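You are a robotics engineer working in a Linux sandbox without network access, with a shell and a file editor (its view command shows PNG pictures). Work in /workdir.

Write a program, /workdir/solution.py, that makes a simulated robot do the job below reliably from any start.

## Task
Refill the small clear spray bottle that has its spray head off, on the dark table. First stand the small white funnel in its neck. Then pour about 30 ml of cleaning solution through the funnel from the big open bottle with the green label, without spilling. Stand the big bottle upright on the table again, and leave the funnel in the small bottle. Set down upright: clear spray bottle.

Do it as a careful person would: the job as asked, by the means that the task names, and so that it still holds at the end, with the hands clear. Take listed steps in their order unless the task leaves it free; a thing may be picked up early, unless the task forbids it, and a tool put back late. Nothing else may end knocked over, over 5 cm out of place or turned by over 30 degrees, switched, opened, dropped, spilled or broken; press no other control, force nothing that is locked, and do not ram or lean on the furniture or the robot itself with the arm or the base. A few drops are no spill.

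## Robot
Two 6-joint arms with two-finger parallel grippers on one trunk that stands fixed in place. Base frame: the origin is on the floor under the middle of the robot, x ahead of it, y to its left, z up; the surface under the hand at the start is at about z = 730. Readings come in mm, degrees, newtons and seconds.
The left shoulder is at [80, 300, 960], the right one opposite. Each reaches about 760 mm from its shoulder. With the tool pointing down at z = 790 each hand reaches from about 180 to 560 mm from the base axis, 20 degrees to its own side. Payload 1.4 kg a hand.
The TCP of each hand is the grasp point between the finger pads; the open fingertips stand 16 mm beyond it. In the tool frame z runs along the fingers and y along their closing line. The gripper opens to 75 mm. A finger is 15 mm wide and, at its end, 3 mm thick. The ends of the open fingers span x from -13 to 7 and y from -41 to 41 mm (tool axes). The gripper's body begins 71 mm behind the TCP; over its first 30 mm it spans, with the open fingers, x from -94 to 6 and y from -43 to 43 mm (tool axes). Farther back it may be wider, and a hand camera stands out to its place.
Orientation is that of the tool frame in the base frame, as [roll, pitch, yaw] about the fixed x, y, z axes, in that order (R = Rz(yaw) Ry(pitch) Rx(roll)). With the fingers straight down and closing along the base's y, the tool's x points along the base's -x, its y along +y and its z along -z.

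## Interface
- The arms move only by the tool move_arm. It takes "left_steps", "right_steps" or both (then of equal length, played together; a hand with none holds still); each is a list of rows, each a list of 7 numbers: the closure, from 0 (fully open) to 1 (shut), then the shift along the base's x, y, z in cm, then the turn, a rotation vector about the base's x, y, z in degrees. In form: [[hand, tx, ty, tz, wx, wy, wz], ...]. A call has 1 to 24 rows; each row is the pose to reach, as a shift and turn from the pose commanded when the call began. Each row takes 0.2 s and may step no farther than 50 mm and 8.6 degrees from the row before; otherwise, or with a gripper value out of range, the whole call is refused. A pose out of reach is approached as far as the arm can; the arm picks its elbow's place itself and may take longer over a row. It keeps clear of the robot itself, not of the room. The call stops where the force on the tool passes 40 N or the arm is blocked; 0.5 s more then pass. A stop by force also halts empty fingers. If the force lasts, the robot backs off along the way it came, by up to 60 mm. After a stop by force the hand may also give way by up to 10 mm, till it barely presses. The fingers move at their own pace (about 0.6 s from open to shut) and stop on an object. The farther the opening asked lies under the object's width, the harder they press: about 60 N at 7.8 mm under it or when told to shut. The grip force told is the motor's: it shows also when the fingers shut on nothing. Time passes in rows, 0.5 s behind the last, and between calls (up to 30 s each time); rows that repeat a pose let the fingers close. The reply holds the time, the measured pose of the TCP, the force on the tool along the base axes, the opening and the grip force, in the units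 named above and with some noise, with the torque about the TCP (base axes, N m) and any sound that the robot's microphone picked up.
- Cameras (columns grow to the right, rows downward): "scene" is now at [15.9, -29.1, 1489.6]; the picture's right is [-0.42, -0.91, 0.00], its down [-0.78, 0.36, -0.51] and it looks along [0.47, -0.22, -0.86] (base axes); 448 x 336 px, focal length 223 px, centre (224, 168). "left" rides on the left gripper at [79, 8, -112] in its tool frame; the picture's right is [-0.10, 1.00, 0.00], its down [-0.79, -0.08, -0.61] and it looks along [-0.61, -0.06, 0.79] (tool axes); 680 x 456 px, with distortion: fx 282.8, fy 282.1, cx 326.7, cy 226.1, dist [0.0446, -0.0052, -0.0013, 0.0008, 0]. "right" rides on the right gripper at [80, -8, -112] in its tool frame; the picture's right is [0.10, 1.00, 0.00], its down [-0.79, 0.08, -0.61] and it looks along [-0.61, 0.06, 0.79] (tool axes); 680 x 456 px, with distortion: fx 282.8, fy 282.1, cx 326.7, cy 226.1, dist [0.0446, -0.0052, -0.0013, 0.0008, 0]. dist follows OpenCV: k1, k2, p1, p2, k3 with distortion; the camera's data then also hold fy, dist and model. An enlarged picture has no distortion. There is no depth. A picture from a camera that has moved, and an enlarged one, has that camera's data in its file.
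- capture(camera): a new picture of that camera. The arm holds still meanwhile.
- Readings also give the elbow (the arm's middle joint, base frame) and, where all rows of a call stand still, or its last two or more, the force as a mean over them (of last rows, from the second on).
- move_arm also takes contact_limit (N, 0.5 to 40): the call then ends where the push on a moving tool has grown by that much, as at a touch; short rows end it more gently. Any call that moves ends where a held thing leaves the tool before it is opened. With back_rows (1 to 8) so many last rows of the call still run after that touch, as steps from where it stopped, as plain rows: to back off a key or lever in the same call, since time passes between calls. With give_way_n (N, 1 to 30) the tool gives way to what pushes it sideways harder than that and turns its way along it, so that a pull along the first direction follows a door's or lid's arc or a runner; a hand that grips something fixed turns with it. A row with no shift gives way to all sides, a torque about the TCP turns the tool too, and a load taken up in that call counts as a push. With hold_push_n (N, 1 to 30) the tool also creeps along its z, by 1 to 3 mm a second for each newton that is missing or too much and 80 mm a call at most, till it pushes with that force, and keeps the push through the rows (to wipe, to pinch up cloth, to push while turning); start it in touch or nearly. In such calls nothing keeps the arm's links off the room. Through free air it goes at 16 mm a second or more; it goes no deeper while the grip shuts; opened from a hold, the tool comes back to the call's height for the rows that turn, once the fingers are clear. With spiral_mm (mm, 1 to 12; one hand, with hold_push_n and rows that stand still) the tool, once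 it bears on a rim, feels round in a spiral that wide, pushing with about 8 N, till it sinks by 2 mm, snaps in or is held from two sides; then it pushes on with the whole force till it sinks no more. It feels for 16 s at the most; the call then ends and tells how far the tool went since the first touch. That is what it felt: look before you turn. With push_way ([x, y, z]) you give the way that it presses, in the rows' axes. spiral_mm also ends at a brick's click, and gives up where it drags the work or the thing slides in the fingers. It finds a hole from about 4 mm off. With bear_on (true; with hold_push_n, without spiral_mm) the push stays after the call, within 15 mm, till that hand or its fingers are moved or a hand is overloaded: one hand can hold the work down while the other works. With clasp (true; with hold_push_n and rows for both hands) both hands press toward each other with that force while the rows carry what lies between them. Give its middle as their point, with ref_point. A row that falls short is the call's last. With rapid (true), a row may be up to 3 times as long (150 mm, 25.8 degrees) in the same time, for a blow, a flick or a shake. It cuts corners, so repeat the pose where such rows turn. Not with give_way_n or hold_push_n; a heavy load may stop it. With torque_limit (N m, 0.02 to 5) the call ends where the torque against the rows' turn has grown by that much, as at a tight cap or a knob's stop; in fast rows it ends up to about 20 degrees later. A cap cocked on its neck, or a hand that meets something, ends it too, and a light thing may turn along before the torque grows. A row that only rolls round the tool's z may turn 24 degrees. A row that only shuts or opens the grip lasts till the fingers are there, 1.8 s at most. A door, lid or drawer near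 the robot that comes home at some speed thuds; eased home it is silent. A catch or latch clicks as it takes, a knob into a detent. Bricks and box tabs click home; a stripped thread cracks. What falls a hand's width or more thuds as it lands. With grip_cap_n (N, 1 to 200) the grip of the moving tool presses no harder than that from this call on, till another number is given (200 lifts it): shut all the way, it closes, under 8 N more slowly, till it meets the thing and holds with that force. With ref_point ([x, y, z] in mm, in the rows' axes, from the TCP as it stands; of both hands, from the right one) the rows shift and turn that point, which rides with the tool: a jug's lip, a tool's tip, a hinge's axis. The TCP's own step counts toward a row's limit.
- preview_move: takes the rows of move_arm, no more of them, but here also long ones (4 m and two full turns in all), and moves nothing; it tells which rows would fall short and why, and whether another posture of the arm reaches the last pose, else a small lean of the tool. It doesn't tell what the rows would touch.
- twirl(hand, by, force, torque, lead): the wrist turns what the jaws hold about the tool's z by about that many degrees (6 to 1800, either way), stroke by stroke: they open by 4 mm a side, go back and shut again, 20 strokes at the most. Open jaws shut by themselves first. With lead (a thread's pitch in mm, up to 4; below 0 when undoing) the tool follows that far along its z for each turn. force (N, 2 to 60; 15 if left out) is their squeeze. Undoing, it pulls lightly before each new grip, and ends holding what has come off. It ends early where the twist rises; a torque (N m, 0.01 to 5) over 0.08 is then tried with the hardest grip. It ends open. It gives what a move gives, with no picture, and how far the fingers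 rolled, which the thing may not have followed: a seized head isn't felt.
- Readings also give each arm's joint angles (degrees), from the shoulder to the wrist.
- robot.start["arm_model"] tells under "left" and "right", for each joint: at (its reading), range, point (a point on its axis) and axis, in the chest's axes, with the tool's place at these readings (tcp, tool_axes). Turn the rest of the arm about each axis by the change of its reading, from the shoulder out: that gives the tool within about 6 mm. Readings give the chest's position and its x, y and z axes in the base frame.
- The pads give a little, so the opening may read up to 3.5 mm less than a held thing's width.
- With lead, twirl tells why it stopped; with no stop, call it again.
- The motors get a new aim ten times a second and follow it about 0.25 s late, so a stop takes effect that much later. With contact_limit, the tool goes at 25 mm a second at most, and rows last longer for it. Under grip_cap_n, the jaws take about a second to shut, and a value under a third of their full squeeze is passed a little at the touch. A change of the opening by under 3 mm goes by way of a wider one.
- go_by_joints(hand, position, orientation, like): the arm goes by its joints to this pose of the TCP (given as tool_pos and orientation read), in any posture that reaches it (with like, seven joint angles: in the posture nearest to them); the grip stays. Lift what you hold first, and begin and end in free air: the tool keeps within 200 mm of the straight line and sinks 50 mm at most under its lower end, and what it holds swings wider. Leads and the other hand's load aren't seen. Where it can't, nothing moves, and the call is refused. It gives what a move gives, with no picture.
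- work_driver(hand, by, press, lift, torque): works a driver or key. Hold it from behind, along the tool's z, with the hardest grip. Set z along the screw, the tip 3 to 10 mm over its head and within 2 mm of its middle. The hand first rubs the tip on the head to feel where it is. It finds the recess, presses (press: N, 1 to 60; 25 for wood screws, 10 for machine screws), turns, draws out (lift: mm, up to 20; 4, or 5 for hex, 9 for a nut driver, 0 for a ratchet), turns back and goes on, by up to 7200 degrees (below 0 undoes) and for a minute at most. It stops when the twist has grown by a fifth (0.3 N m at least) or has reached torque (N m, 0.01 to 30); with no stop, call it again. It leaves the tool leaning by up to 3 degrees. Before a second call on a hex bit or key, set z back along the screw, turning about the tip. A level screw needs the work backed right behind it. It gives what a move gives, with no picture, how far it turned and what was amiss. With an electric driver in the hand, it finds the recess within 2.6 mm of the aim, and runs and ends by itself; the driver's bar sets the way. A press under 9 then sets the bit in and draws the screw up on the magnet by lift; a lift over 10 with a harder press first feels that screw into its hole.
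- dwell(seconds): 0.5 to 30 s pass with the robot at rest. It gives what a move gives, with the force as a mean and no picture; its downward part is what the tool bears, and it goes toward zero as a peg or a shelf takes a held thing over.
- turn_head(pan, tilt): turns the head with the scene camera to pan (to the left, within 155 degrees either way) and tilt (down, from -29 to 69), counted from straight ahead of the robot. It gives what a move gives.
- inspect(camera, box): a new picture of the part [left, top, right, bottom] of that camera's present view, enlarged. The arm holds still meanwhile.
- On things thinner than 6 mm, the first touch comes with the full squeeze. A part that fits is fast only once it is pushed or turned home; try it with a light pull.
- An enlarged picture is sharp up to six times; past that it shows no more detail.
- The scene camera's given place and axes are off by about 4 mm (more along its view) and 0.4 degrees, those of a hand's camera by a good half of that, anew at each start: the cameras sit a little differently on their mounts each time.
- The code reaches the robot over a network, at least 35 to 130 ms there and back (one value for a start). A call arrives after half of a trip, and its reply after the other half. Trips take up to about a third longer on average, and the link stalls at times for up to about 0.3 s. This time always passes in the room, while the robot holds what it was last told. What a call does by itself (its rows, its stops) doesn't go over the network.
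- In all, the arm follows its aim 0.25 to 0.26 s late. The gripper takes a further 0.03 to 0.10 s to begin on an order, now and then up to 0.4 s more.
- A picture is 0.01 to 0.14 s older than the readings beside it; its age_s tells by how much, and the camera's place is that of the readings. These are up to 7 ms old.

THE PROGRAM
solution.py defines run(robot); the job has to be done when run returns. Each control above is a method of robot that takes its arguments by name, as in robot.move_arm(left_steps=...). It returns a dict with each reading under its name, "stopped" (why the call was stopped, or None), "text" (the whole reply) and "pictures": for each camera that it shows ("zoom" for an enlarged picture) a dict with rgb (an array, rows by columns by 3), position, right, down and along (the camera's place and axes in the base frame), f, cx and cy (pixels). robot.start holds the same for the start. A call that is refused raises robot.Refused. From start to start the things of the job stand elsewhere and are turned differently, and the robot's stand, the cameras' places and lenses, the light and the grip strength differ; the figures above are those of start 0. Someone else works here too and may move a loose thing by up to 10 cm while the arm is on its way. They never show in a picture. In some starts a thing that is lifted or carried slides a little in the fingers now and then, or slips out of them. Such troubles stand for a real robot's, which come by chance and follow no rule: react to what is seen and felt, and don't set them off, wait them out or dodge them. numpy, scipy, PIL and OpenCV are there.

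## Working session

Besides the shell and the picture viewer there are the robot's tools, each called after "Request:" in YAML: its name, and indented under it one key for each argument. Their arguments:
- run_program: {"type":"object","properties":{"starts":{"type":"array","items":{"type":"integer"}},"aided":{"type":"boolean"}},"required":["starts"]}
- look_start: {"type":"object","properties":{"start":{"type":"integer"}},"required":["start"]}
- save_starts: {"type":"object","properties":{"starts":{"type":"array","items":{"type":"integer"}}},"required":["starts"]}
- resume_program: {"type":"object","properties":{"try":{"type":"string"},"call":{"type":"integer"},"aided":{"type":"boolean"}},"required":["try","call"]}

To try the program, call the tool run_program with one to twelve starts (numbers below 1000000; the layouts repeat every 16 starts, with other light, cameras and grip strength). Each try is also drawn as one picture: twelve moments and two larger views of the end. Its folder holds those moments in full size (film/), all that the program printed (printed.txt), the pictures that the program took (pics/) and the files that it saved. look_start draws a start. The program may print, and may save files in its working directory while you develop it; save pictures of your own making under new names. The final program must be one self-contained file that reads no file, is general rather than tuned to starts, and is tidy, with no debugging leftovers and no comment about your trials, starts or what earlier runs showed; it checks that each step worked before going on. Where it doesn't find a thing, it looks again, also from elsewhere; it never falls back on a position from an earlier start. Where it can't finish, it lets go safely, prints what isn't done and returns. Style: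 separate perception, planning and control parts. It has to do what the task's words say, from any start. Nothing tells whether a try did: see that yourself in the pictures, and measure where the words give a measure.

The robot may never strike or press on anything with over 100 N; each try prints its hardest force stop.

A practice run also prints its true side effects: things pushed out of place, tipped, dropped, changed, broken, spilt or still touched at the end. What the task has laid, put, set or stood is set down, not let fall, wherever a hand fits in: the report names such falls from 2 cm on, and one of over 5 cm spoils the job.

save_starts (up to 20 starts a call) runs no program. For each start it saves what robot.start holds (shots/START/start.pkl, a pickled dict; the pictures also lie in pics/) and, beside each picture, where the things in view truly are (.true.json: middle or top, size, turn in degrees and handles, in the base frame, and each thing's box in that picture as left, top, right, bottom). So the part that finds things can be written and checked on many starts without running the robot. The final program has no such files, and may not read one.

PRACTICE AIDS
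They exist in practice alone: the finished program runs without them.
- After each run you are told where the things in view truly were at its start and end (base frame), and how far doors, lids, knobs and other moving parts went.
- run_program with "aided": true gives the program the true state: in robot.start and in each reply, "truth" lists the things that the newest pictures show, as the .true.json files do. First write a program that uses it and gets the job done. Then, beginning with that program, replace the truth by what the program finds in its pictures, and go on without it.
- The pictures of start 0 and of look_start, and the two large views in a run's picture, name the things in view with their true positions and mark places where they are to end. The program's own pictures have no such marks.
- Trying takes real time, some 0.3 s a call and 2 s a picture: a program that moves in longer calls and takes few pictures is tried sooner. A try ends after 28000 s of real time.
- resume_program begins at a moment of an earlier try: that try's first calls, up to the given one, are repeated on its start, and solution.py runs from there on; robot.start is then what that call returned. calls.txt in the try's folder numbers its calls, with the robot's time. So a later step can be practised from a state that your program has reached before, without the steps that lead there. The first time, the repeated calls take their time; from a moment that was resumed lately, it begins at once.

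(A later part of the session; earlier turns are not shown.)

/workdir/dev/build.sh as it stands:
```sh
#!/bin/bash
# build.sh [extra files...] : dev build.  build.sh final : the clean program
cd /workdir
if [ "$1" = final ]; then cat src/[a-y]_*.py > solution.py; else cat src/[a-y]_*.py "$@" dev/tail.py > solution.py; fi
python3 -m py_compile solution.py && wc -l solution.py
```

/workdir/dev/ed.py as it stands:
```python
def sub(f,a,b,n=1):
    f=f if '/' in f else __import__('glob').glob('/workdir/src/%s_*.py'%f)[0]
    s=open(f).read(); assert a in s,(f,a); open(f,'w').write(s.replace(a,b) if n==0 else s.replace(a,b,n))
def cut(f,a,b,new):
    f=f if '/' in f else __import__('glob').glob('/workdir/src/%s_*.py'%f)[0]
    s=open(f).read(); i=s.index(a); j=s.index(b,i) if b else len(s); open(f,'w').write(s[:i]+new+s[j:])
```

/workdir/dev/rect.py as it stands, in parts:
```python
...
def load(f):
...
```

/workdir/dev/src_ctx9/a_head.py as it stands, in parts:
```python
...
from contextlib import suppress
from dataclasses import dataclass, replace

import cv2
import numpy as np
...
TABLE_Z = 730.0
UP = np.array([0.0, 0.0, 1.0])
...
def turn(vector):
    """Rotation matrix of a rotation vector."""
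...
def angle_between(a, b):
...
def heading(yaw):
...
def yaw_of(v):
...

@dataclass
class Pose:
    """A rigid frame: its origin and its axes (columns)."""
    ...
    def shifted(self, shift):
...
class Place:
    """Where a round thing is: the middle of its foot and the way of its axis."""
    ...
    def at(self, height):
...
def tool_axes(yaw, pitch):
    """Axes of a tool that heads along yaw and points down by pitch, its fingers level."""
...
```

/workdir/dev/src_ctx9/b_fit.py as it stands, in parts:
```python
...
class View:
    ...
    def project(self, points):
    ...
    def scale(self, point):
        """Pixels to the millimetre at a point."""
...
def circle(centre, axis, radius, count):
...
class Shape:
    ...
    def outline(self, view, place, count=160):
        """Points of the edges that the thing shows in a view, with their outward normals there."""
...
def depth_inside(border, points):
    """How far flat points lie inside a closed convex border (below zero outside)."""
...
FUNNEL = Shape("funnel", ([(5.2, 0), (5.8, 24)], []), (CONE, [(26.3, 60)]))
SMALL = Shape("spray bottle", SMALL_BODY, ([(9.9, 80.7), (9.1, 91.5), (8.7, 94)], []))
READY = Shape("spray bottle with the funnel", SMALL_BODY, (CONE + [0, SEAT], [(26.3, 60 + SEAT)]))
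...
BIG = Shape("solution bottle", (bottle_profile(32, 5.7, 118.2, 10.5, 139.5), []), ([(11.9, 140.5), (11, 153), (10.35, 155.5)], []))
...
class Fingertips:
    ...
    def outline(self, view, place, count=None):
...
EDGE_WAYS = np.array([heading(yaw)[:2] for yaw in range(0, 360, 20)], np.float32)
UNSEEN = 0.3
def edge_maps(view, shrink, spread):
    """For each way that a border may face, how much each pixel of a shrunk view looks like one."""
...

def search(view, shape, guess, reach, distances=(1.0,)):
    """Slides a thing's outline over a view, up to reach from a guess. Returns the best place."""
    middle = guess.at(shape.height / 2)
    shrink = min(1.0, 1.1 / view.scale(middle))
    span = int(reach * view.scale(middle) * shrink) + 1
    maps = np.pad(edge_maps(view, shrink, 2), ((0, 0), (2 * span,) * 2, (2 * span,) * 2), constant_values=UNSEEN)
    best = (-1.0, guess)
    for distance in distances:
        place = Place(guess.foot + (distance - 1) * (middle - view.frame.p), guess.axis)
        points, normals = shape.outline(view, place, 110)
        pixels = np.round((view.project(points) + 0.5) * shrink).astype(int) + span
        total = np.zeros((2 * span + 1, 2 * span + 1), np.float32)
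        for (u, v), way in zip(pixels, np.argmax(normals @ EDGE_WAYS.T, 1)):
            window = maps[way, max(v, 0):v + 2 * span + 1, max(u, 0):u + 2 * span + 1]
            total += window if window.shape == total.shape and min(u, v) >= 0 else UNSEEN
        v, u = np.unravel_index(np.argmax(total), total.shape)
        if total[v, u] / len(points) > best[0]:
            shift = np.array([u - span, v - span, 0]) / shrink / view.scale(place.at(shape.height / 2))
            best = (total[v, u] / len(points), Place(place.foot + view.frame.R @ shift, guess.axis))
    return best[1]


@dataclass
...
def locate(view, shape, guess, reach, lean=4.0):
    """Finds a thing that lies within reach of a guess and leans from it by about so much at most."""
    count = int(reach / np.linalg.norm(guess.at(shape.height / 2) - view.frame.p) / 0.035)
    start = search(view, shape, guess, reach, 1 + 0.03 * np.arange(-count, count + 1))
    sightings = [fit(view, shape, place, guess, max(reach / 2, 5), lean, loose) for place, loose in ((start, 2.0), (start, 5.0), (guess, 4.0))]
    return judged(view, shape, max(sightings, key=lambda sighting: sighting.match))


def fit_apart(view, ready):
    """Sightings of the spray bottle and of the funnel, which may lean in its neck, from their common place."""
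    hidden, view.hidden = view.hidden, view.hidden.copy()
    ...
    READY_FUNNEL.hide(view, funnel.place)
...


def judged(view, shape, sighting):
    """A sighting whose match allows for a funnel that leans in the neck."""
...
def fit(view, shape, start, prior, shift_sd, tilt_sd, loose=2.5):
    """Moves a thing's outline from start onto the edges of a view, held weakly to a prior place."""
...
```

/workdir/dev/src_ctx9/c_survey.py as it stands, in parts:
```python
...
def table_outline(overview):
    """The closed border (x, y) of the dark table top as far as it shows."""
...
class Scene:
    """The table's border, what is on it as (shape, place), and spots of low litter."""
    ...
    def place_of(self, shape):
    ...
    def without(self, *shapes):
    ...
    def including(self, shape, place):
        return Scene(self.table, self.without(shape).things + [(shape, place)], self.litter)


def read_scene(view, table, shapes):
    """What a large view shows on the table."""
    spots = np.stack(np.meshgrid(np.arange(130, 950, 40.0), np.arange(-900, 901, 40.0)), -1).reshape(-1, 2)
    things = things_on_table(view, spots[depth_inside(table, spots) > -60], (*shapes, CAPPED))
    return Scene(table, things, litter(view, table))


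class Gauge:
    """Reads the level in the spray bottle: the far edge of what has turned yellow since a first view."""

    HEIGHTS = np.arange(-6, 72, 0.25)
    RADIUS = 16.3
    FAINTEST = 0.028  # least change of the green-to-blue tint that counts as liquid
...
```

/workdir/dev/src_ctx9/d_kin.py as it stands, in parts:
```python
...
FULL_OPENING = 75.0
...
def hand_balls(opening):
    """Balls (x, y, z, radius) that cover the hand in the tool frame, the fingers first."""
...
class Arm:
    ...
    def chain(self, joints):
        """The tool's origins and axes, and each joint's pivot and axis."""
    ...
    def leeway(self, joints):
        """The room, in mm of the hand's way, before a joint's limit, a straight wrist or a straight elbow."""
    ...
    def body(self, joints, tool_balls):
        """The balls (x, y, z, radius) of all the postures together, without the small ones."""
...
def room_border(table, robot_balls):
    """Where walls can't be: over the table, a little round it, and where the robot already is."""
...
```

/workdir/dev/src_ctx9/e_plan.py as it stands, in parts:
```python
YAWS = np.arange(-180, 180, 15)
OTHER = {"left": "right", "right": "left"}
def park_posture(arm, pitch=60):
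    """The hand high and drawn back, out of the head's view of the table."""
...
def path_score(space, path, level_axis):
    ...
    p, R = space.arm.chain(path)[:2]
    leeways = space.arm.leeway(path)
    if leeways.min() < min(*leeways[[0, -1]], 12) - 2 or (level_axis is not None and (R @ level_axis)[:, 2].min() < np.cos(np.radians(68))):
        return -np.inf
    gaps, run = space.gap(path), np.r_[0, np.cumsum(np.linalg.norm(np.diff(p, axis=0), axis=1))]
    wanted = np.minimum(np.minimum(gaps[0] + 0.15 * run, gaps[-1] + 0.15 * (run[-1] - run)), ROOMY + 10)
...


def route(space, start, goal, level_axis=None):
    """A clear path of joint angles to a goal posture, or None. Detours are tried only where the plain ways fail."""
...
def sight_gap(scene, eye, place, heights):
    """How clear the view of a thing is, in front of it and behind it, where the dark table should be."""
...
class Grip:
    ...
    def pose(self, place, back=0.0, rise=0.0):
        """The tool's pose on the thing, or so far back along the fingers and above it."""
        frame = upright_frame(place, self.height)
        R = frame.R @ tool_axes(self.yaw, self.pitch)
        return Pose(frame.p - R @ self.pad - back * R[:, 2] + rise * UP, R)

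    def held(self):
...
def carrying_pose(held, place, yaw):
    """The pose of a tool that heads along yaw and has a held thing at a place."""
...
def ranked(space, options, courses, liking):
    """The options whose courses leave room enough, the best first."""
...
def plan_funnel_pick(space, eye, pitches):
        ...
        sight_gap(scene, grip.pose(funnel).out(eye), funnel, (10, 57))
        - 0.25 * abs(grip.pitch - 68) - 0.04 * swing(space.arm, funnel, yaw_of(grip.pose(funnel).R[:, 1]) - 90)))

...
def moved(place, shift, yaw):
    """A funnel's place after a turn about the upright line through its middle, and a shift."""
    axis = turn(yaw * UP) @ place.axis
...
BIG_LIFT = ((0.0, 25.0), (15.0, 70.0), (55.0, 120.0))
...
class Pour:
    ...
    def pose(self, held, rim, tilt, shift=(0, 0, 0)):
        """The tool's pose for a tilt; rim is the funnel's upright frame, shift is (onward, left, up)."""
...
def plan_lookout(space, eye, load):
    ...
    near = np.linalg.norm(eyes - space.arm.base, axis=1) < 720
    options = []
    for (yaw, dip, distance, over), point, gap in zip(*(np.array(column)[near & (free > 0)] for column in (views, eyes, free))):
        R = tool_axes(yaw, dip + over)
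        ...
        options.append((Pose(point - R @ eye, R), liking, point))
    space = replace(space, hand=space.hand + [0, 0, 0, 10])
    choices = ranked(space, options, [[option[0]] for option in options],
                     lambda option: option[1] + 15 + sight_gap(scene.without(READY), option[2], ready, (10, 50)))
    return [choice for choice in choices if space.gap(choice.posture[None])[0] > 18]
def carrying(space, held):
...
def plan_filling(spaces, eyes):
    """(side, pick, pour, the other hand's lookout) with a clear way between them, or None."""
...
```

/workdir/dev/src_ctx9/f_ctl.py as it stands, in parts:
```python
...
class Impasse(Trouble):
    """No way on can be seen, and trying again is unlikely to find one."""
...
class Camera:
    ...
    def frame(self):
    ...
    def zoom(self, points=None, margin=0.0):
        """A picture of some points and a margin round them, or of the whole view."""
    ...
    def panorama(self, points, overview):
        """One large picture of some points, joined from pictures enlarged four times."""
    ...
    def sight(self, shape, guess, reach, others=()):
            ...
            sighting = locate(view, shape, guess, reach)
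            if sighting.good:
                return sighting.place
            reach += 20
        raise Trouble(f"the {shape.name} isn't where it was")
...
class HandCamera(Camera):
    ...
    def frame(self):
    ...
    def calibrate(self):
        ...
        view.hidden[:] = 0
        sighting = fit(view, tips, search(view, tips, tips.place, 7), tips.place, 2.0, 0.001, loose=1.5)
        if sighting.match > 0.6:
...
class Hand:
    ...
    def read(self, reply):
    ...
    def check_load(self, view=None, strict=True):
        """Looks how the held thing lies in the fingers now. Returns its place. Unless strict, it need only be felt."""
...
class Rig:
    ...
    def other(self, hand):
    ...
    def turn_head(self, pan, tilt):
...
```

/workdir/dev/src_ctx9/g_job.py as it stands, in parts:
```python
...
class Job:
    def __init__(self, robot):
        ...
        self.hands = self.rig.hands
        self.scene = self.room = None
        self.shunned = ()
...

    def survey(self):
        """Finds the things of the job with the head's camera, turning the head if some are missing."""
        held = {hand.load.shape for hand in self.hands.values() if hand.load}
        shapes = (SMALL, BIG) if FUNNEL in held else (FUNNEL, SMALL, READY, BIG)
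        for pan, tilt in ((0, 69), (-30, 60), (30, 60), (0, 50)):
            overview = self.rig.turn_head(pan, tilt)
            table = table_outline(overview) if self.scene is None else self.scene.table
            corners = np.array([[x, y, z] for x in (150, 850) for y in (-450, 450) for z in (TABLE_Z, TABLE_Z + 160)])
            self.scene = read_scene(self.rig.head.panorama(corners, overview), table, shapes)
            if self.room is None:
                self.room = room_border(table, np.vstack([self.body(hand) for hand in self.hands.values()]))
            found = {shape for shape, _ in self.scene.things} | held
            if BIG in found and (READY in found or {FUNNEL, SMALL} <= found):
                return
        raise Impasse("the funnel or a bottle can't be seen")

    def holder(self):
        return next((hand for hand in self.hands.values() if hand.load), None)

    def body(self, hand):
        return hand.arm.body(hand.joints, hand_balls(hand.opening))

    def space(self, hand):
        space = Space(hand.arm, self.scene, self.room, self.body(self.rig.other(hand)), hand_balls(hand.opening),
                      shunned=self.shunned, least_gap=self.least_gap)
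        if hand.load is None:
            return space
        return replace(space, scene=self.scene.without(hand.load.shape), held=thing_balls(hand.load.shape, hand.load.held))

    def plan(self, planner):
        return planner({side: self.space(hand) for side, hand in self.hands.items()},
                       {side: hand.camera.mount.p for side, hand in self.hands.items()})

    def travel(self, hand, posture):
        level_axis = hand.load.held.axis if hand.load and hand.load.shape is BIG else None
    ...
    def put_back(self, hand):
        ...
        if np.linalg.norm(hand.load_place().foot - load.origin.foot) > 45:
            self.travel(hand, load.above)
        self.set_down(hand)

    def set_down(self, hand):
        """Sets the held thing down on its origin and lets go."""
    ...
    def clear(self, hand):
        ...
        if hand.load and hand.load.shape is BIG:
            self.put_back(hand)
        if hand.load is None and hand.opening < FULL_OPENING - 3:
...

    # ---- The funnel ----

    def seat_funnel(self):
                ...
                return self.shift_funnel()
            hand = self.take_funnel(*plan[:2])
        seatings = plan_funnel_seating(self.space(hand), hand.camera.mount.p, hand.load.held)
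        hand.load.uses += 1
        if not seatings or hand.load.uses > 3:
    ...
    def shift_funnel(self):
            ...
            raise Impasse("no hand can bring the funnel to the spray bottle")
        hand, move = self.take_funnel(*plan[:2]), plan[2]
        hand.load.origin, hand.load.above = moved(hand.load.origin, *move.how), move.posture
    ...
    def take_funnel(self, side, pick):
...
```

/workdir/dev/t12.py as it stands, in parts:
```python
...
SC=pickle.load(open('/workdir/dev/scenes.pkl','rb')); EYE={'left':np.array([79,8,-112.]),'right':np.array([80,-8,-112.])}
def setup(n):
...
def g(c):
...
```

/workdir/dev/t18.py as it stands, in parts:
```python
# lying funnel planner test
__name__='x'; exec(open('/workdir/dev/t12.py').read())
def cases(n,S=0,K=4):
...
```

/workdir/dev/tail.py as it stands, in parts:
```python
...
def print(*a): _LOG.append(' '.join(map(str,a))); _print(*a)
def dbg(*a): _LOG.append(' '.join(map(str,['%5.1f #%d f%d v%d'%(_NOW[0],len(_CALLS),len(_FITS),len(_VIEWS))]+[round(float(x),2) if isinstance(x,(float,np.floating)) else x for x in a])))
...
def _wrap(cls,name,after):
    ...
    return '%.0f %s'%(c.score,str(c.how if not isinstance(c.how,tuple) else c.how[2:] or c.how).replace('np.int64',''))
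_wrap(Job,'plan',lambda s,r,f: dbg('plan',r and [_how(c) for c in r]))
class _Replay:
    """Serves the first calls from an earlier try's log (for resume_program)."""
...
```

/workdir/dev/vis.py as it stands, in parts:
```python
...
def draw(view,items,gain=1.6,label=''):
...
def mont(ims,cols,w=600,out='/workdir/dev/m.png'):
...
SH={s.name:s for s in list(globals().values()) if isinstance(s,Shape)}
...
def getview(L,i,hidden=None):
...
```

```bash
cd /workdir; python3 - <<'E'
exec(open('dev/ed.py').read())
cut('b','def search(','@dataclass\nclass Sighting','''def search(view, shape, guess, reach, distances=(1.0,)):
    """Slides a thing's outline over a view, up to reach from a guess. Returns a place for each distance, the best first."""
    middle = guess.at(shape.height / 2)
    shrink = min(1.0, 1.1 / view.scale(middle))
    span = int(reach * view.scale(middle) * shrink) + 1
    maps = np.pad(edge_maps(view, shrink, 2), ((0, 0), (2 * span,) * 2, (2 * span,) * 2), constant_values=UNSEEN)
    found = []
    for distance in distances:
        place = Place(guess.foot + (distance - 1) * (middle - view.frame.p), guess.axis)
        points, normals = shape.outline(view, place, 110)
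        pixels = np.round((view.project(points) + 0.5) * shrink).astype(int) + span
        total = np.zeros((2 * span + 1, 2 * span + 1), np.float32)
        for (u, v), way in zip(pixels, np.argmax(normals @ EDGE_WAYS.T, 1)):
            window = maps[way, max(v, 0):v + 2 * span + 1, max(u, 0):u + 2 * span + 1]
            total += window if window.shape == total.shape and min(u, v) >= 0 else UNSEEN
        v, u = np.unravel_index(np.argmax(total), total.shape)
        shift = np.array([u - span, v - span, 0]) / shrink / view.scale(place.at(shape.height / 2))
        found.append((total[v, u] / len(points), Place(place.foot + view.frame.R @ shift, guess.axis)))
    return [place for _, place in sorted(found, key=lambda pair: -pair[0])]


''')
cut('b','    start = search(view, shape, guess, reach, 1','def fit_apart','''    first, *others = search(view, shape, guess, reach, 1 + 0.03 * np.arange(-count, count + 1))
    sightings = []
    for start, loose in ((first, 2.0), (first, 5.0), (guess, 4.0), *((other, 4.0) for other in others)):
        if len(sightings) < 3 or max(sighting.match for sighting in sightings) < 0.75:
            sightings.append(fit(view, shape, start, guess, max(reach / 2, 5), lean, loose))
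    return judged(view, shape, max(sightings, key=lambda sighting: sighting.match))


''')
sub('f','search(view, tips, tips.place, 7),','search(view, tips, tips.place, 7)[0],')
E
cat > dev/t41.py <<'E'
exec(open('/workdir/dev/vis.py').read())
out=pickle.load(open('/workdir/dev/loc.pkl','rb')); ims=[]; t0=time.time()
for o in out:
    if o['shape'] not in sys.argv[1].split(','): continue
    v=getview({'views':[o['view']]},0,o['hidden']); sh=SH[o['shape']]
    s=locate(v,sh,Place(*o['guess']),o['reach'],o['lean'])
    d=np.linalg.norm(s.place.foot-o['old']['foot'])
    if s.match<0.56 or d>3:
        print(o['run'],o['i'],o['shape'][:9],'reach',o['reach'],'old %.2f new %.2f seen %.2f moved %.1f'%(o['old']['match'],s.match,s.seen,d))
        ims.append(draw(v,[(sh,s.place,(0,0,255))],1.2,'%s %d m%.2f'%(o['run'],o['i'],s.match)))
print(time.time()-t0)
mont(ims,5,380)
E
python3 dev/t41.py "solution bottle"
```

```text
028_start67 143 solution  reach 10.0 old 0.56 new 0.54 seen 0.79 moved 1.3
028_start75 141 solution  reach 10.0 old 0.51 new 0.50 seen 0.70 moved 0.0
028_start75 144 solution  reach 10.0 old 0.48 new 0.52 seen 0.73 moved 1.9
028_start75 147 solution  reach 30.0 old 0.49 new 0.54 seen 0.72 moved 24.5
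033_start95 317 solution  reach 40.0 old 0.54 new 0.75 seen 1.00 moved 11.2
033_start95 329 solution  reach 10.0 old 0.62 new 0.60 seen 0.59 moved 6.6
034_start95 178 solution  reach 10.0 old 0.57 new 0.69 seen 0.62 moved 6.5
035_start105 286 solution  reach 10.0 old 0.54 new 0.53 seen 0.84 moved 0.1
035_start107 150 solution  reach 10.0 old 0.54 new 0.59 seen 0.48 moved 3.5
035_start107 153 solution  reach 10.0 old 0.50 new 0.52 seen 0.48 moved 0.4
035_start111 190 solution  reach 40.0 old 0.48 new 0.85 seen 1.00 moved 35.0
035_start111 193 solution  reach 60.0 old 0.47 new 0.85 seen 1.00 moved 57.5
035_start97 150 solution  reach 10.0 old 0.69 new 0.69 seen 0.73 moved 4.4
035_start98 139 solution  reach 10.0 old 0.47 new 0.46 seen 0.46 moved 0.1
035_start98 142 solution  reach 30.0 old 0.46 new 0.41 seen 0.46 moved 4.4
52.45991325378418
```

View /workdir/dev/m.png

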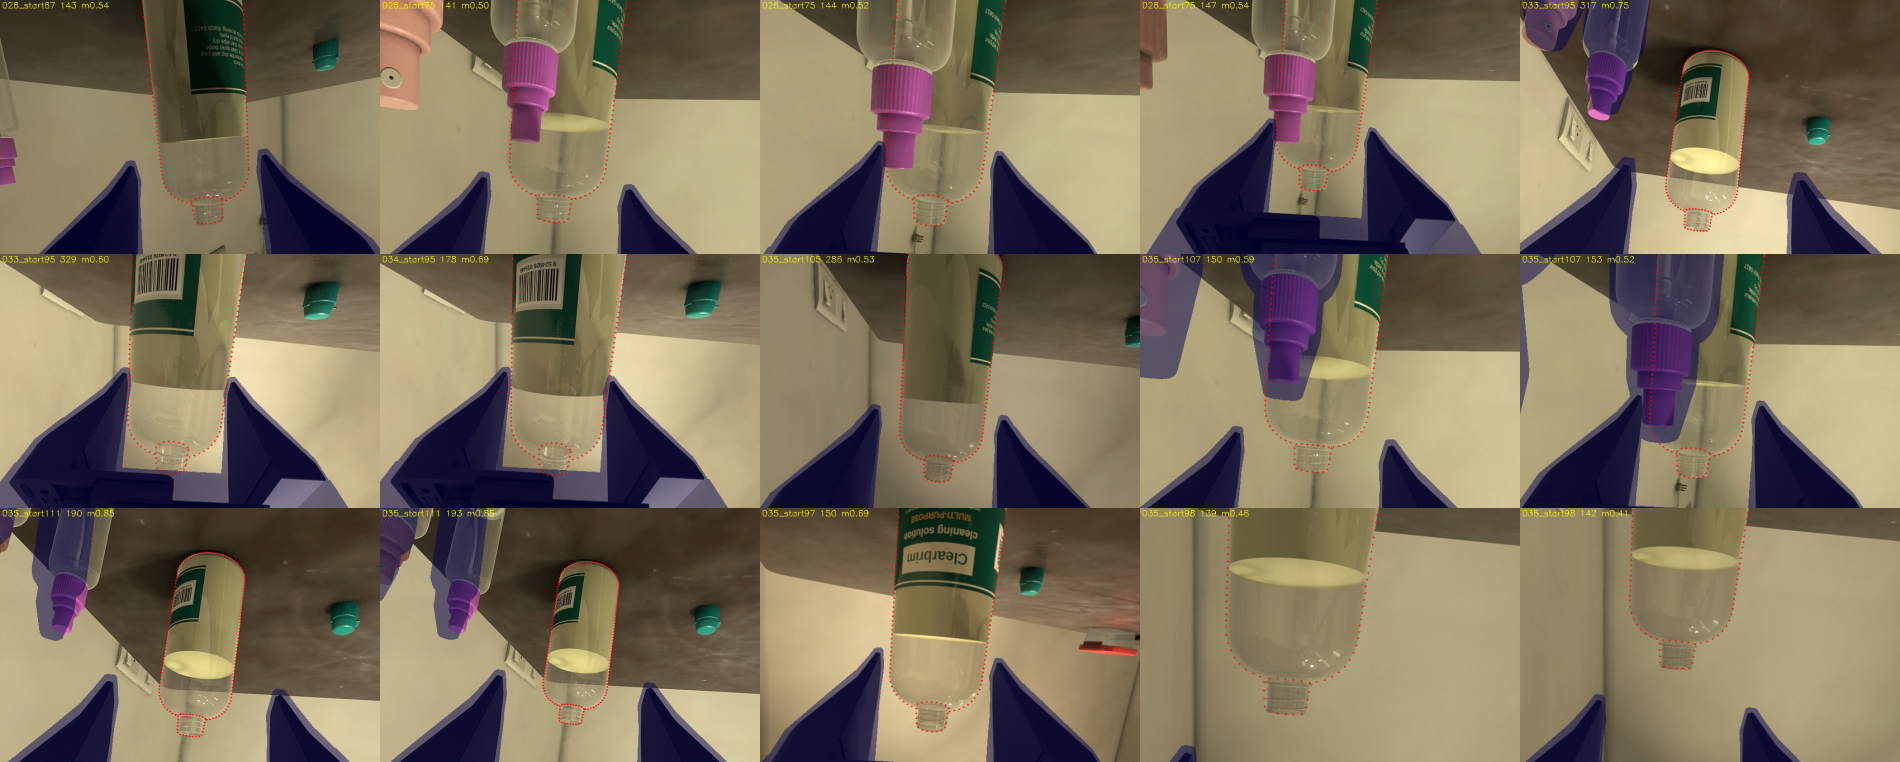

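```bash
cd /workdir; python3 - <<'E'
exec(open('dev/ed.py').read())
sub('f','''            if sighting.good:
                return sighting.place
            reach += 20''','''            faint = shape is BIG and reach <= 10 and sighting.seen > 0.25 and sighting.match > 0.38  # its top is clear
            if sighting.good or faint:
                return sighting.place
            reach += 20''')
sub('e','''        return Pose(frame.p - R @ self.pad - back * R[:, 2] + rise * UP, R)
''','''        return backed(Pose(frame.p - R @ self.pad, R), back, rise)
''')
sub('e','''@dataclass
class Grip:''','''def backed(pose, back, rise):
    """A tool's pose, drawn back along the fingers and raised."""
    return pose.shifted(rise * UP - back * pose.R[:, 2])


def tool_yaw(pose):
    return yaw_of(pose.R[:, 1]) - 90


@dataclass
class Grip:''')
sub('e','''        """The tool's pose on the thing, or so far back along the fingers and above it."""
''','''        """The tool's pose on the thing, or backed off from it."""
''')
sub('e','yaw_of(grip.pose(funnel).R[:, 1]) - 90)','tool_yaw(grip.pose(funnel)))')
sub('e','''"""A funnel's place after a turn''','''"""A thing's place after a turn''')
sub('e','''@dataclass
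class Pour:''','''def plan_standing(space, held, place, yaw):
    """Moves (shift, turn) from the bottle's old place and the hand's old heading with which it can be stood down.

    The bottle may have turned in the fingers, so the old place may be out of reach.
    """
    inset = min(depth_inside(space.scene.table, place.foot[:2]) - 1, 60)
    shifts = [np.zeros(3)] + [distance * heading(way) for distance in (12, 25, 40, 70, 110, 160) for way in YAWS[::2]]
    moves = [(shift, by) for shift in shifts for by in (0, -12, 12, -24, 24)
             if depth_inside(space.scene.table, (place.foot + shift)[:2]) > inset]
    poses = [carrying_pose(held, Place(place.foot + shift, UP), yaw + by) for shift, by in moves]
    courses = [[backed(pose, *step) for step in BIG_LIFT[::-1]] + [pose] for pose in poses]
    return ranked(replace(space, hand=hand_balls(FULL_OPENING)), moves, courses,
                  lambda move: -0.8 * np.linalg.norm(move[0]) - 0.5 * abs(move[1]))


@dataclass
class Pour:''')
sub('g','''            self.travel(hand, load.above)
        self.set_down(hand)
''','''            if load.shape is BIG:
                hand.check_load(strict=False)
                yaw = tool_yaw(hand.arm.poses([load.above])[0])
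                for move in plan_standing(self.space(hand), load.held, self.scene.place_of(BIG), yaw)[:1]:
                    self.move_origin(load, move)
            self.travel(hand, load.above)
        self.set_down(hand)

    def move_origin(self, load, move):
        load.origin, load.above = moved(load.origin, *move.how), move.posture
        self.scene = self.scene.including(load.shape, moved(self.scene.place_of(load.shape), *move.how))
''')
cut('g','        hand, move = self.take_funnel(*plan[:2]), plan[2]','        self.put_back(hand)','''        hand = self.take_funnel(*plan[:2])
        self.move_origin(hand.load, plan[2])
''')
sub('dev/tail.py',"class _Replay:","_wrap(Job,'move_origin',lambda s,r,l,m: dbg('move origin','%.0f'%m.score,m.how))\nclass _Replay:")
E
cat dev/t12.py
```

```text
exec(open('/workdir/dev/vis.py').read())
SC=pickle.load(open('/workdir/dev/scenes.pkl','rb')); EYE={'left':np.array([79,8,-112.]),'right':np.array([80,-8,-112.])}
def setup(n):
    d=SC[n]; sc=Scene(d['table'],[(SH[a],Place(b,UP)) for a,b in d['things']],d['litter'])
    arms={s:Arm(d['start'],s) for s in EYE}; park={s:park_posture(arms[s]) for s in EYE}
    body={s:arms[s].body(park[s],hand_balls(75)) for s in EYE}; room=room_border(sc.table,np.vstack(list(body.values())))
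    return sc,{s:Space(arms[s],sc,room,body[OTHER[s]],hand_balls(75)) for s in EYE},park
def g(c):
    h=c.how
    if not hasattr(h,'yaw'): return '%.0f(y%.0f)'%(c.score,h)
    return '%.0f(y%.0f %s)'%(c.score,h.yaw,'k%d'%h.skew if hasattr(h,'skew') else 'p%d h%d'%(h.pitch,h.height))
def report(sc,sp):
    t0=time.time(); p=plan_seating(sp,EYE)
    if p: o='%s %s %s'%(p[0],g(p[1]),g(p[2]))
    else:
        p=plan_funnel_shift(sp,EYE); o='SHIFT %s %s %.0f %s'%(p[0],g(p[1]),p[2].score,p[2].how) if p else 'NONE'
    t1=time.time(); sc2=sc.without(FUNNEL,SMALL).including(READY,sc.place_of(SMALL))
    p=plan_filling({s:replace(sp[s],scene=sc2) for s in EYE},EYE)
    if p:
        e=p[3].how[2]-sc2.place_of(READY).at(40); o+=' | %s %s %s L%.0f az%.0f el%.0f d%.0f'%(p[0],g(p[1]),g(p[2]),p[3].score,yaw_of(e),90-angle_between(e,UP),np.linalg.norm(e))
    else: o+=' | NONE'
    return o+' %.0fs %.0fs'%(t1-t0,time.time()-t1)
if __name__=='__main__':
  for n in [int(a) for a in sys.argv[1:]] or sorted(SC):
    sc,sp,park=setup(n); print(n,report(sc,sp),flush=True)
```

```bash
cd /workdir; cat > dev/t42.py <<'E'
__name__='x'; exec(open('/workdir/dev/t12.py').read())
for n in [int(a) for a in sys.argv[1:]] or sorted(SC):
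    sc,sp,park=setup(n); sc2=sc.without(FUNNEL,SMALL).including(READY,sc.place_of(SMALL)); sp={s:replace(sp[s],scene=sc2) for s in EYE}
    side,pick,pour,look=plan_filling(sp,EYE); o='%d %s %s:'%(n,side,g(pick))
    for piv in (0,10,20,35,-12):
        h=pick.how.held(); R=turn([0,piv,0]); held=Place(R@h.foot,R@h.axis)
        s=replace(carrying(sp[side],held),target=None,other_arm=sp[OTHER[side]].arm.body(look.posture,hand_balls(75)))
        t0=time.time(); m=plan_standing(s,held,sc2.place_of(BIG),pick.how.yaw); t=time.time()-t0
        pitch=np.degrees(np.arcsin(-held.axis[2]))
        o+=' | p%.0f '%pitch+('%.0f (%.0f,%.0f) %d %s'%(m[0].score,*m[0].how[0][:2],m[0].how[1],'' if route(s,pour.posture,m[0].posture,held.axis) is not None else 'NOROUTE') if m else 'NONE')
    print(o,'%.1fs'%t,flush=True)
E
export OMP_NUM_THREADS=1 OPENBLAS_NUM_THREADS=1; python3 - <<'E'
import pickle;print(sorted(pickle.load(open('/workdir/dev/scenes.pkl','rb'))))
E
(python3 dev/t42.py 16 17 18 19 20 21 22 23 > /tmp/a.txt 2>&1 &  python3 dev/t42.py 24 25 26 27 28 30 31 > /tmp/b.txt 2>&1; wait); cat /tmp/a.txt /tmp/b.txt
```

```text
[0, 1, 2, 3, 4, 5, 6, 7, 8, 9, 10, 11, 12, 14, 15]
Traceback (most recent call last):
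  File "/workdir/dev/t42.py", line 3, in <module>
    sc,sp,park=setup(n); sc2=sc.without(FUNNEL,SMALL).including(READY,sc.place_of(SMALL)); sp={s:replace(sp[s],scene=sc2) for s in EYE}
               ~~~~~^^^
  File "<string>", line 4, in setup
KeyError: 16
Traceback (most recent call last):
  File "/workdir/dev/t42.py", line 3, in <module>
    sc,sp,park=setup(n); sc2=sc.without(FUNNEL,SMALL).including(READY,sc.place_of(SMALL)); sp={s:replace(sp[s],scene=sc2) for s in EYE}
               ~~~~~^^^
  File "<string>", line 4, in setup
KeyError: 24
```

```bash
cd /workdir; export OMP_NUM_THREADS=1 OPENBLAS_NUM_THREADS=1; (python3 dev/t42.py 0 1 2 3 4 5 6 7 > /tmp/a.txt 2>&1 &  python3 dev/t42.py 8 9 10 11 12 14 15 > /tmp/b.txt 2>&1; wait); cat /tmp/a.txt /tmp/b.txt
```

```text
0 left 21(y-35 p25 h78): | p25 22 (0,0) 0  | p15 NONE | p5 NONE | p-10 NONE | p37 28 (0,0) 0  1.3s
1 right 20(y25 p25 h100): | p25 28 (0,0) 0  | p15 19 (0,0) 0 NOROUTE | p5 NONE | p-10 NONE | p37 28 (0,0) 0  1.1s
2 right 12(y0 p17 h108): | p17 23 (0,0) 0  | p7 8 (0,0) 0 NOROUTE | p-3 NONE | p-18 NONE | p29 -3 (-25,-0) 0  0.6s
3 left 21(y5 p25 h78): | p25 22 (0,0) 0  | p15 NONE | p5 NONE | p-10 NONE | p37 28 (0,0) 0  2.3s
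4 right 11(y5 p17 h108): | p17 23 (0,0) 0  | p7 8 (0,0) 0 NOROUTE | p-3 NONE | p-18 NONE | p29 -3 (-25,-0) 0  0.7s
5 right 19(y-45 p25 h78): | p25 22 (0,0) 0  | p15 NONE | p5 NONE | p-10 NONE | p37 17 (0,0) 0  0.7s
6 right 20(y10 p33 h100): | p33 28 (0,0) 0  | p23 28 (0,0) 0 NOROUTE | p13 15 (0,0) 0 NOROUTE | p-2 NONE | p45 28 (0,0) 0  1.2s
7 right 21(y20 p25 h78): | p25 22 (0,0) 0  | p15 NONE | p5 NONE | p-10 NONE | p37 23 (0,0) 0  1.4s
8 right 21(y5 p25 h78): | p25 22 (0,0) 0  | p15 NONE | p5 NONE | p-10 NONE | p37 28 (0,0) 0  1.2s
9 right 21(y5 p25 h78): | p25 22 (0,0) 0  | p15 NONE | p5 NONE | p-10 NONE | p37 28 (0,0) 0  1.1s
10 right 18(y20 p25 h78): | p25 22 (0,0) 0  | p15 NONE | p5 NONE | p-10 NONE | p37 28 (0,0) 0  0.8s
11 right 2(y-20 p25 h100): | p25 10 (0,0) 0  | p15 -57 (35,-61) 24  | p5 NONE | p-10 NONE | p37 -48 (-35,-61) 0  0.7s
12 left 21(y0 p25 h78): | p25 22 (0,0) 0  | p15 NONE | p5 NONE | p-10 NONE | p37 28 (0,0) 0  1.5s
14 right 20(y-20 p25 h78): | p25 22 (0,0) 0  | p15 NONE | p5 NONE | p-10 NONE | p37 1 (0,0) 12  1.1s
15 right 20(y-20 p25 h78): | p25 22 (0,0) 0  | p15 NONE | p5 NONE | p-10 NONE | p37 4 (-10,6) 12  0.9s
```

```bash
cd /workdir; python3 - <<'E'
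exec(open('dev/ed.py').read())
# level limit relative to the start
cut('e','    leeways = space.arm.leeway(path)','    gaps, run =','''    leeways, rises = space.arm.leeway(path), np.ones(1) if level_axis is None else (R @ level_axis)[:, 2]
    if leeways.min() < min(*leeways[[0, -1]], 12) - 2 or rises.min() < min(np.cos(np.radians(68)), rises[0] - 0.02):
        return -np.inf
''')
# scene
sub('c','''        return Scene(self.table, self.without(shape).things + [(shape, place)], self.litter)
''','''        return Scene(self.table, self.without(shape).things + [(shape, place)], self.litter)

    def missing(self):
        needed = (FUNNEL, SMALL, BIG) if self.place_of(READY) is None else (BIG,)
        return {shape for shape in needed if self.place_of(shape) is None}

    def completed(self, other):
        """With the missing things that another scene has, in the stead of what they were taken for."""
        things, litter = self.things, self.litter
        for shape, place in other.things:
            if shape in self.missing() or (shape is READY and self.missing() - {BIG}):
                things = [thing for thing in things if np.linalg.norm(thing[1].at(30) - place.at(30)) > 30] + [(shape, place)]
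                litter = litter[np.linalg.norm(litter - place.at(30)[:2], axis=1) > 60]
        return Scene(self.table, things, litter)
''')
# planner
sub('e','''# ---- The funnel ----
''','''def looking_pose(eye, target, yaw, dip, distance, over):
    """The tool's pose whose camera looks at a target along yaw and dip, with the fingers steeper by over."""
    R = tool_axes(yaw, dip + over)
    return Pose(target - distance * tool_axes(yaw, dip)[:, 2] - R @ eye, R)


def plan_vantage(spaces, eyes, spot):
    """(side, choice) for a free hand to look down on a spot of the table, best not from the head's side; or None."""
    views = [(yaw, dip) for yaw in YAWS for dip in (55, 65, 78)]
    plans = [(side, choice) for side, space in spaces.items() if space.held is None
             for choice in ranked(space, views, [[looking_pose(eyes[side], spot, *view, 400, 22)] for view in views],
                                  lambda view: 0.1 * min(angle_between(heading(view[0]), spot * [1, 1, 0]), 70) - 0.1 * view[1])]
    return max(plans, key=lambda plan: plan[1].score, default=None)


# ---- The funnel ----
''')
cut('e','''    options = []
    for (yaw, dip, distance, over), point, gap''','    space = replace(space, hand=space.hand + [0, 0, 0, 10])','''    options = [(looking_pose(eye, middle, yaw, dip, distance, over), 0.5 * min(gap, 12) - 0.02 * distance - 0.4 * dip - 0.1 * over)
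               for (yaw, dip, distance, over), gap, in_reach in zip(views, free, near) if in_reach and gap > 0]
''')
sub('e','sight_gap(scene.without(READY), option[2], ready, (10, 50))','sight_gap(scene.without(READY), option[0].out(eye), ready, (10, 50))')
# job
cut('g','    def survey(self):','    def holder(self):','''    def survey(self):
        """Finds the things of the job, and looks again from elsewhere as long as one is missing."""
        held = {hand.load.shape for hand in self.hands.values() if hand.load}
        shapes = (SMALL, BIG) if held else (FUNNEL, SMALL, READY, BIG)
        for count, view in enumerate(chain(self.head_views(), self.hand_views())):
            seen = read_scene(view, self.table, shapes)
            self.scene = self.scene.completed(seen) if count else seen
            if self.scene.missing() <= held:
                return
        raise Impasse("the funnel or a bottle can't be seen")

    def head_views(self):
        corners = np.array([[x, y, z] for x in (150, 850) for y in (-450, 450) for z in (TABLE_Z, TABLE_Z + 160)])
        for pan, tilt in ((0, 69), (-30, 60), (30, 60)):
            overview = self.rig.turn_head(pan, tilt)
            if self.table is None:
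                self.table = table_outline(overview)
                self.room = room_border(self.table, np.vstack([self.body(hand) for hand in self.hands.values()]))
            yield self.rig.head.panorama(corners, overview)

    def hand_views(self):
        for spot in (np.array([x, y, TABLE_Z]) for x in (320, 600) for y in (0, -260, 260)):
            plan = self.plan(plan_vantage, spot) if depth_inside(self.table, spot[:2]) > -80 else None
            if plan:
                hand = self.hands[plan[0]]
                self.travel(hand, plan[1].posture)
                view = hand.camera.zoom(circle(spot, UP, 190, 8))
                self.travel(hand, park_posture(hand.arm))
                yield view

''')
sub('g','self.scene = self.room = None','self.table = self.room = self.scene = None')
cut('g','    def plan(self, planner):','    def travel(','''    def plan(self, planner, *details):
        return planner({side: self.space(hand) for side, hand in self.hands.items()},
                       {side: hand.camera.mount.p for side, hand in self.hands.items()}, *details)

''')
sub('a','from dataclasses import dataclass, replace\n','from dataclasses import dataclass, replace\nfrom itertools import chain\n')
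sub('dev/tail.py',"lambda s,r,f: dbg('plan'","lambda s,r,f,*a: dbg('plan'")
sub('dev/t12.py',"e=p[3].how[2]-","e=p[3].how[0].out(EYE[OTHER[p[0]]])-")
E
grep -n "room is" src/g_job.py
cat > dev/t43.py <<'E'
__name__='x'; exec(open('/workdir/dev/t12.py').read())
for n in (0,3,6,15):
    sc,sp,park=setup(n); o=str(n)
    for spot in (np.array([x, y, TABLE_Z]) for x in (320, 600) for y in (0, -260, 260)):
        if depth_inside(sc.table,spot[:2])<=-80: o+=' | off'; continue
        p=plan_vantage(sp,EYE,spot)
        o+=' | '+('%s %.0f %s %s'%(p[0][0],p[1].score,tuple(map(int,p[1].how)),'' if route(sp[p[0]],park[p[0]],p[1].posture) is not None else 'NOROUTE') if p else 'NONE')
    print(o)
E
export OMP_NUM_THREADS=1 OPENBLAS_NUM_THREADS=1; python3 dev/t43.py & python3 dev/t12.py 2 3 11; wait
```

```text
399:        if self.room is None:
416:        if self.room is not None:
0 | l 30 (-105, 55)  | r 28 (30, 65)  | l 30 (-75, 55)  | NONE | r 26 (15, 55)  | l 28 (-30, 55) 
3 | l 30 (-105, 55)  | r 25 (0, 65)  | l 30 (-75, 55)  | NONE | off | l 28 (-30, 55) 
6 | l 30 (-105, 55)  | r 28 (30, 65)  | l 30 (-75, 55)  | NONE | r 26 (15, 55)  | l 28 (-30, 55) 
15 | l 30 (-105, 55)  | r 30 (45, 55)  | l 30 (-75, 55)  | NONE | r 28 (30, 55)  | l 28 (-30, 55) 
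2 right 27(y60 p70 h57) 28(y30) | right 12(y0 p17 h108) 26(y-30 k-15) L29 az75 el20 d420 2s 7s
3 right 25(y60 p55 h57) 28(y45) | left 21(y5 p25 h78) 23(y0 k28) L26 az-135 el28 d420 2s 10s
11 right 23(y30 p48 h57) 28(y30) | right 2(y-20 p25 h100) 9(y-60 k-45) L23 az165 el28 d520 1s 6s
```

```bash
cd /workdir; sed -i 's/for x in (320, 600) for y/for x in (300, 550) for y/' src/g_job.py dev/t43.py; export OMP_NUM_THREADS=1 OPENBLAS_NUM_THREADS=1; python3 dev/t43.py; cat > dev/e16.py <<'E'

# dev: the head is made blind for some things, to try the search with the hands
_read_scene=read_scene; _BLIND=[(FUNNEL,SMALL),(READY,SMALL,BIG)]; _N=[-1]
def read_scene(view,table,shapes):
    s=_read_scene(view,table,shapes)
    head=view.frame.p[2]>1400
    if head and _N[0]<2: s=s.without(*_BLIND[_N[0]])
    if not head: dbg('hand view',[(a.name,b.foot[:2].round().tolist()) for a,b in s.things])
    return s
_survey=Job.survey
def _sv(self): _N[0]+=1; _survey(self)
Job.survey=_sv
E
dev/build.sh dev/e16.py
```

```text
0 | l 30 (-120, 55)  | r 28 (30, 65)  | l 30 (-75, 55)  | l 21 (-30, 55)  | r 27 (15, 55)  | l 30 (-45, 55) 
3 | l 30 (-120, 55)  | r 26 (30, 65)  | l 30 (-75, 55)  | l 21 (-30, 55)  | off | l 30 (-45, 55) 
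6 | l 30 (-120, 55)  | r 28 (30, 65)  | l 30 (-75, 55)  | l 21 (-30, 55)  | r 27 (15, 55)  | l 30 (-45, 55) 
15 | l 30 (-120, 55)  | r 30 (30, 55)  | l 30 (-75, 55)  | l 21 (-30, 55)  | r 30 (45, 55)  | l 30 (-45, 55) 
2056 solution.py
```

Request:
run_program:
  starts: [123,116]
  aided: true

```text
start 123: the program ran to its end; ended at 591 s after 265 calls; force stops 0; side effects: none; picture: runs/036_start123/film.png
truly, at the start (base frame, mm): small white funnel middle [588.0, 36.0, 760.0], turned -113.0 degrees; white-topped spray bottle middle [564.0, -82.0, 777.0], turned -1.0 degrees; solution bottle middle [753.0, -231.0, 808.0], turned 94.0 degrees; dark table top [600.0, 242.0, 730.0], turned 180.0 degrees; blue spray head middle [470.0, 600.0, 805.0], turned 0.0 degrees; blue-topped spray bottle middle [470.0, 600.0, 776.0], turned 0.0 degrees; folded duster middle [699.0, 435.0, 741.0]; green spray head middle [580.0, 620.0, 807.0], turned -120.0 degrees; green-topped spray bottle middle [580.0, 620.0, 777.0], turned -120.0 degrees; dip tube of the green head middle [580.0, 616.0, 756.0], turned to -0.1 degrees (shut -32.0, open 32.0); pink spray button middle [625.0, -231.0, 837.0], slid to -0.0 (shut 0.0, open 5.0)
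truly, at the end (base frame, mm): small white funnel middle [564.0, -81.0, 828.0], turned -115.0 degrees; white-topped spray bottle middle [565.0, -81.0, 777.0], turned 0.0 degrees; solution bottle middle [662.0, -287.0, 808.0], turned 96.0 degrees; dark table top [600.0, 242.0, 730.0], turned 180.0 degrees
truly, parts that move: dip tube of the green head turns from -32 (shut) to 32 (open) degrees: -0.1 at the start, -0.1 to -0.1 on the way, -0.1 at the end; pink spray button slides from 0 (shut) to 5 (open) mm: -0 at the start, -0 to -0 on the way, -0 at the end; purple spray button slides from 0 (shut) to 5 (open) mm: -0 at the start, -0 to -0 on the way, -0 at the end; dip tube of the pink head turns from -32 (shut) to 32 (open) degrees: -0.1 at the start, -0.1 to -0.1 on the way, -0.1 at the end; flip lid of the solution bottle turns from 0 (shut) to 150 (open) degrees: -0 at the start, -0 to -0 on the way, -0 at the end; dip tube of the purple head turns from -32 (shut) to 32 (open) degrees: -0.1 at the start, -0.1 to -0.1 on the way, -0.1 at the end; white spray button slides from 0 (shut) to 5 (open) mm: -0 at the start, -0 to -0 on the way, -0 at the end; dip tube of the white head turns from -32 (shut) to 32 (open) degrees: -0.1 at the start, -0.1 to -0.1 on the way, -0.1 at the end
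Trouble: the funnel or a bottle can't be seen.
Trouble: the funnel or a bottle can't be seen.
Done: the funnel stands in the spray bottle, which holds about 28 ml.
real 1516 cpu 331

start 116: the program ran to its end; ended at 524 s after 279 calls; force stops 0; side effects: none; picture: runs/036_start116/film.png
truly, at the start (base frame, mm): small white funnel middle [348.0, -4.0, 760.0], turned 159.0 degrees; white-topped spray bottle middle [494.0, -319.0, 777.0], turned -149.0 degrees; solution bottle middle [787.0, -275.0, 808.0], turned -52.0 degrees; dark table top [600.0, 192.0, 730.0], turned 180.0 degrees; pink spray button middle [533.0, -227.0, 837.0], slid to -0.0 (shut 0.0, open 5.0); white spray button middle [420.0, -278.0, 740.0], slid to -0.0 (shut 0.0, open 5.0); pink spray head middle [533.0, -227.0, 805.0], turned -140.0 degrees; white spray head middle [449.0, -268.0, 740.0], turned -70.0 degrees; blue spray button middle [470.0, 550.0, 837.0], slid to -0.0 (shut 0.0, open 5.0); dip tube of the white head middle [499.0, -254.0, 739.0], turned to 0.1 degrees (shut -32.0, open 32.0); purple spray button middle [589.0, -218.0, 837.0], slid to -0.0 (shut 0.0, open 5.0); pink-topped spray bottle middle [533.0, -227.0, 776.0], turned -140.0 degrees; blue spray head middle [470.0, 550.0, 805.0], turned 0.0 degrees; purple spray head middle [589.0, -218.0, 805.0], turned -30.0 degrees; dip tube of the pink head middle [536.0, -225.0, 756.0], turned to -0.1 degrees (shut -32.0, open 32.0); blue-topped spray bottle middle [470.0, 550.0, 776.0], turned 0.0 degrees
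truly, at the end (base frame, mm): small white funnel middle [494.0, -319.0, 828.0], turned 116.0 degrees; white-topped spray bottle middle [494.0, -319.0, 777.0], turned -149.0 degrees; solution bottle middle [774.0, -273.0, 808.0], turned -51.0 degrees; dark table top [600.0, 192.0, 730.0], turned 180.0 degrees; white spray button middle [420.0, -278.0, 740.0], slid to -0.0 (shut 0.0, open 5.0); pink spray button middle [533.0, -227.0, 837.0], slid to -0.0 (shut 0.0, open 5.0); white spray head middle [449.0, -268.0, 740.0], turned -70.0 degrees; pink spray head middle [533.0, -227.0, 805.0], turned -140.0 degrees; blue spray button middle [470.0, 550.0, 837.0], slid to -0.0 (shut 0.0, open 5.0); dip tube of the white head middle [499.0, -254.0, 739.0], turned to 0.1 degrees (shut -32.0, open 32.0); blue spray head middle [470.0, 550.0, 805.0], turned 0.0 degrees
truly, parts that move: pink spray button slides from 0 (shut) to 5 (open) mm: -0 at the start, -0 to -0 on the way, -0 at the end; white spray button slides from 0 (shut) to 5 (open) mm: -0 at the start, -0 to -0 on the way, -0 at the end; blue spray button slides from 0 (shut) to 5 (open) mm: -0 at the start, -0 to -0 on the way, -0 at the end; dip tube of the white head turns from -32 (shut) to 32 (open) degrees: 0.1 at the start, 0.1 to 0.1 on the way, 0.1 at the end; purple spray button slides from 0 (shut) to 5 (open) mm: -0 at the start, -0 to -0 on the way, -0 at the end; dip tube of the pink head turns from -32 (shut) to 32 (open) degrees: -0.1 at the start, -0.1 to -0.1 on the way, -0.1 at the end; dip tube of the purple head turns from -32 (shut) to 32 (open) degrees: -0.1 at the start, -0.1 to -0.1 on the way, -0.1 at the end; green spray button slides from 0 (shut) to 5 (open) mm: -0 at the start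, -0 to -0 on the way, -0 at the end
Trouble: the funnel or a bottle can't be seen.
Done: the funnel stands in the spray bottle, which holds about 29 ml.
real 1369 cpu 267
```

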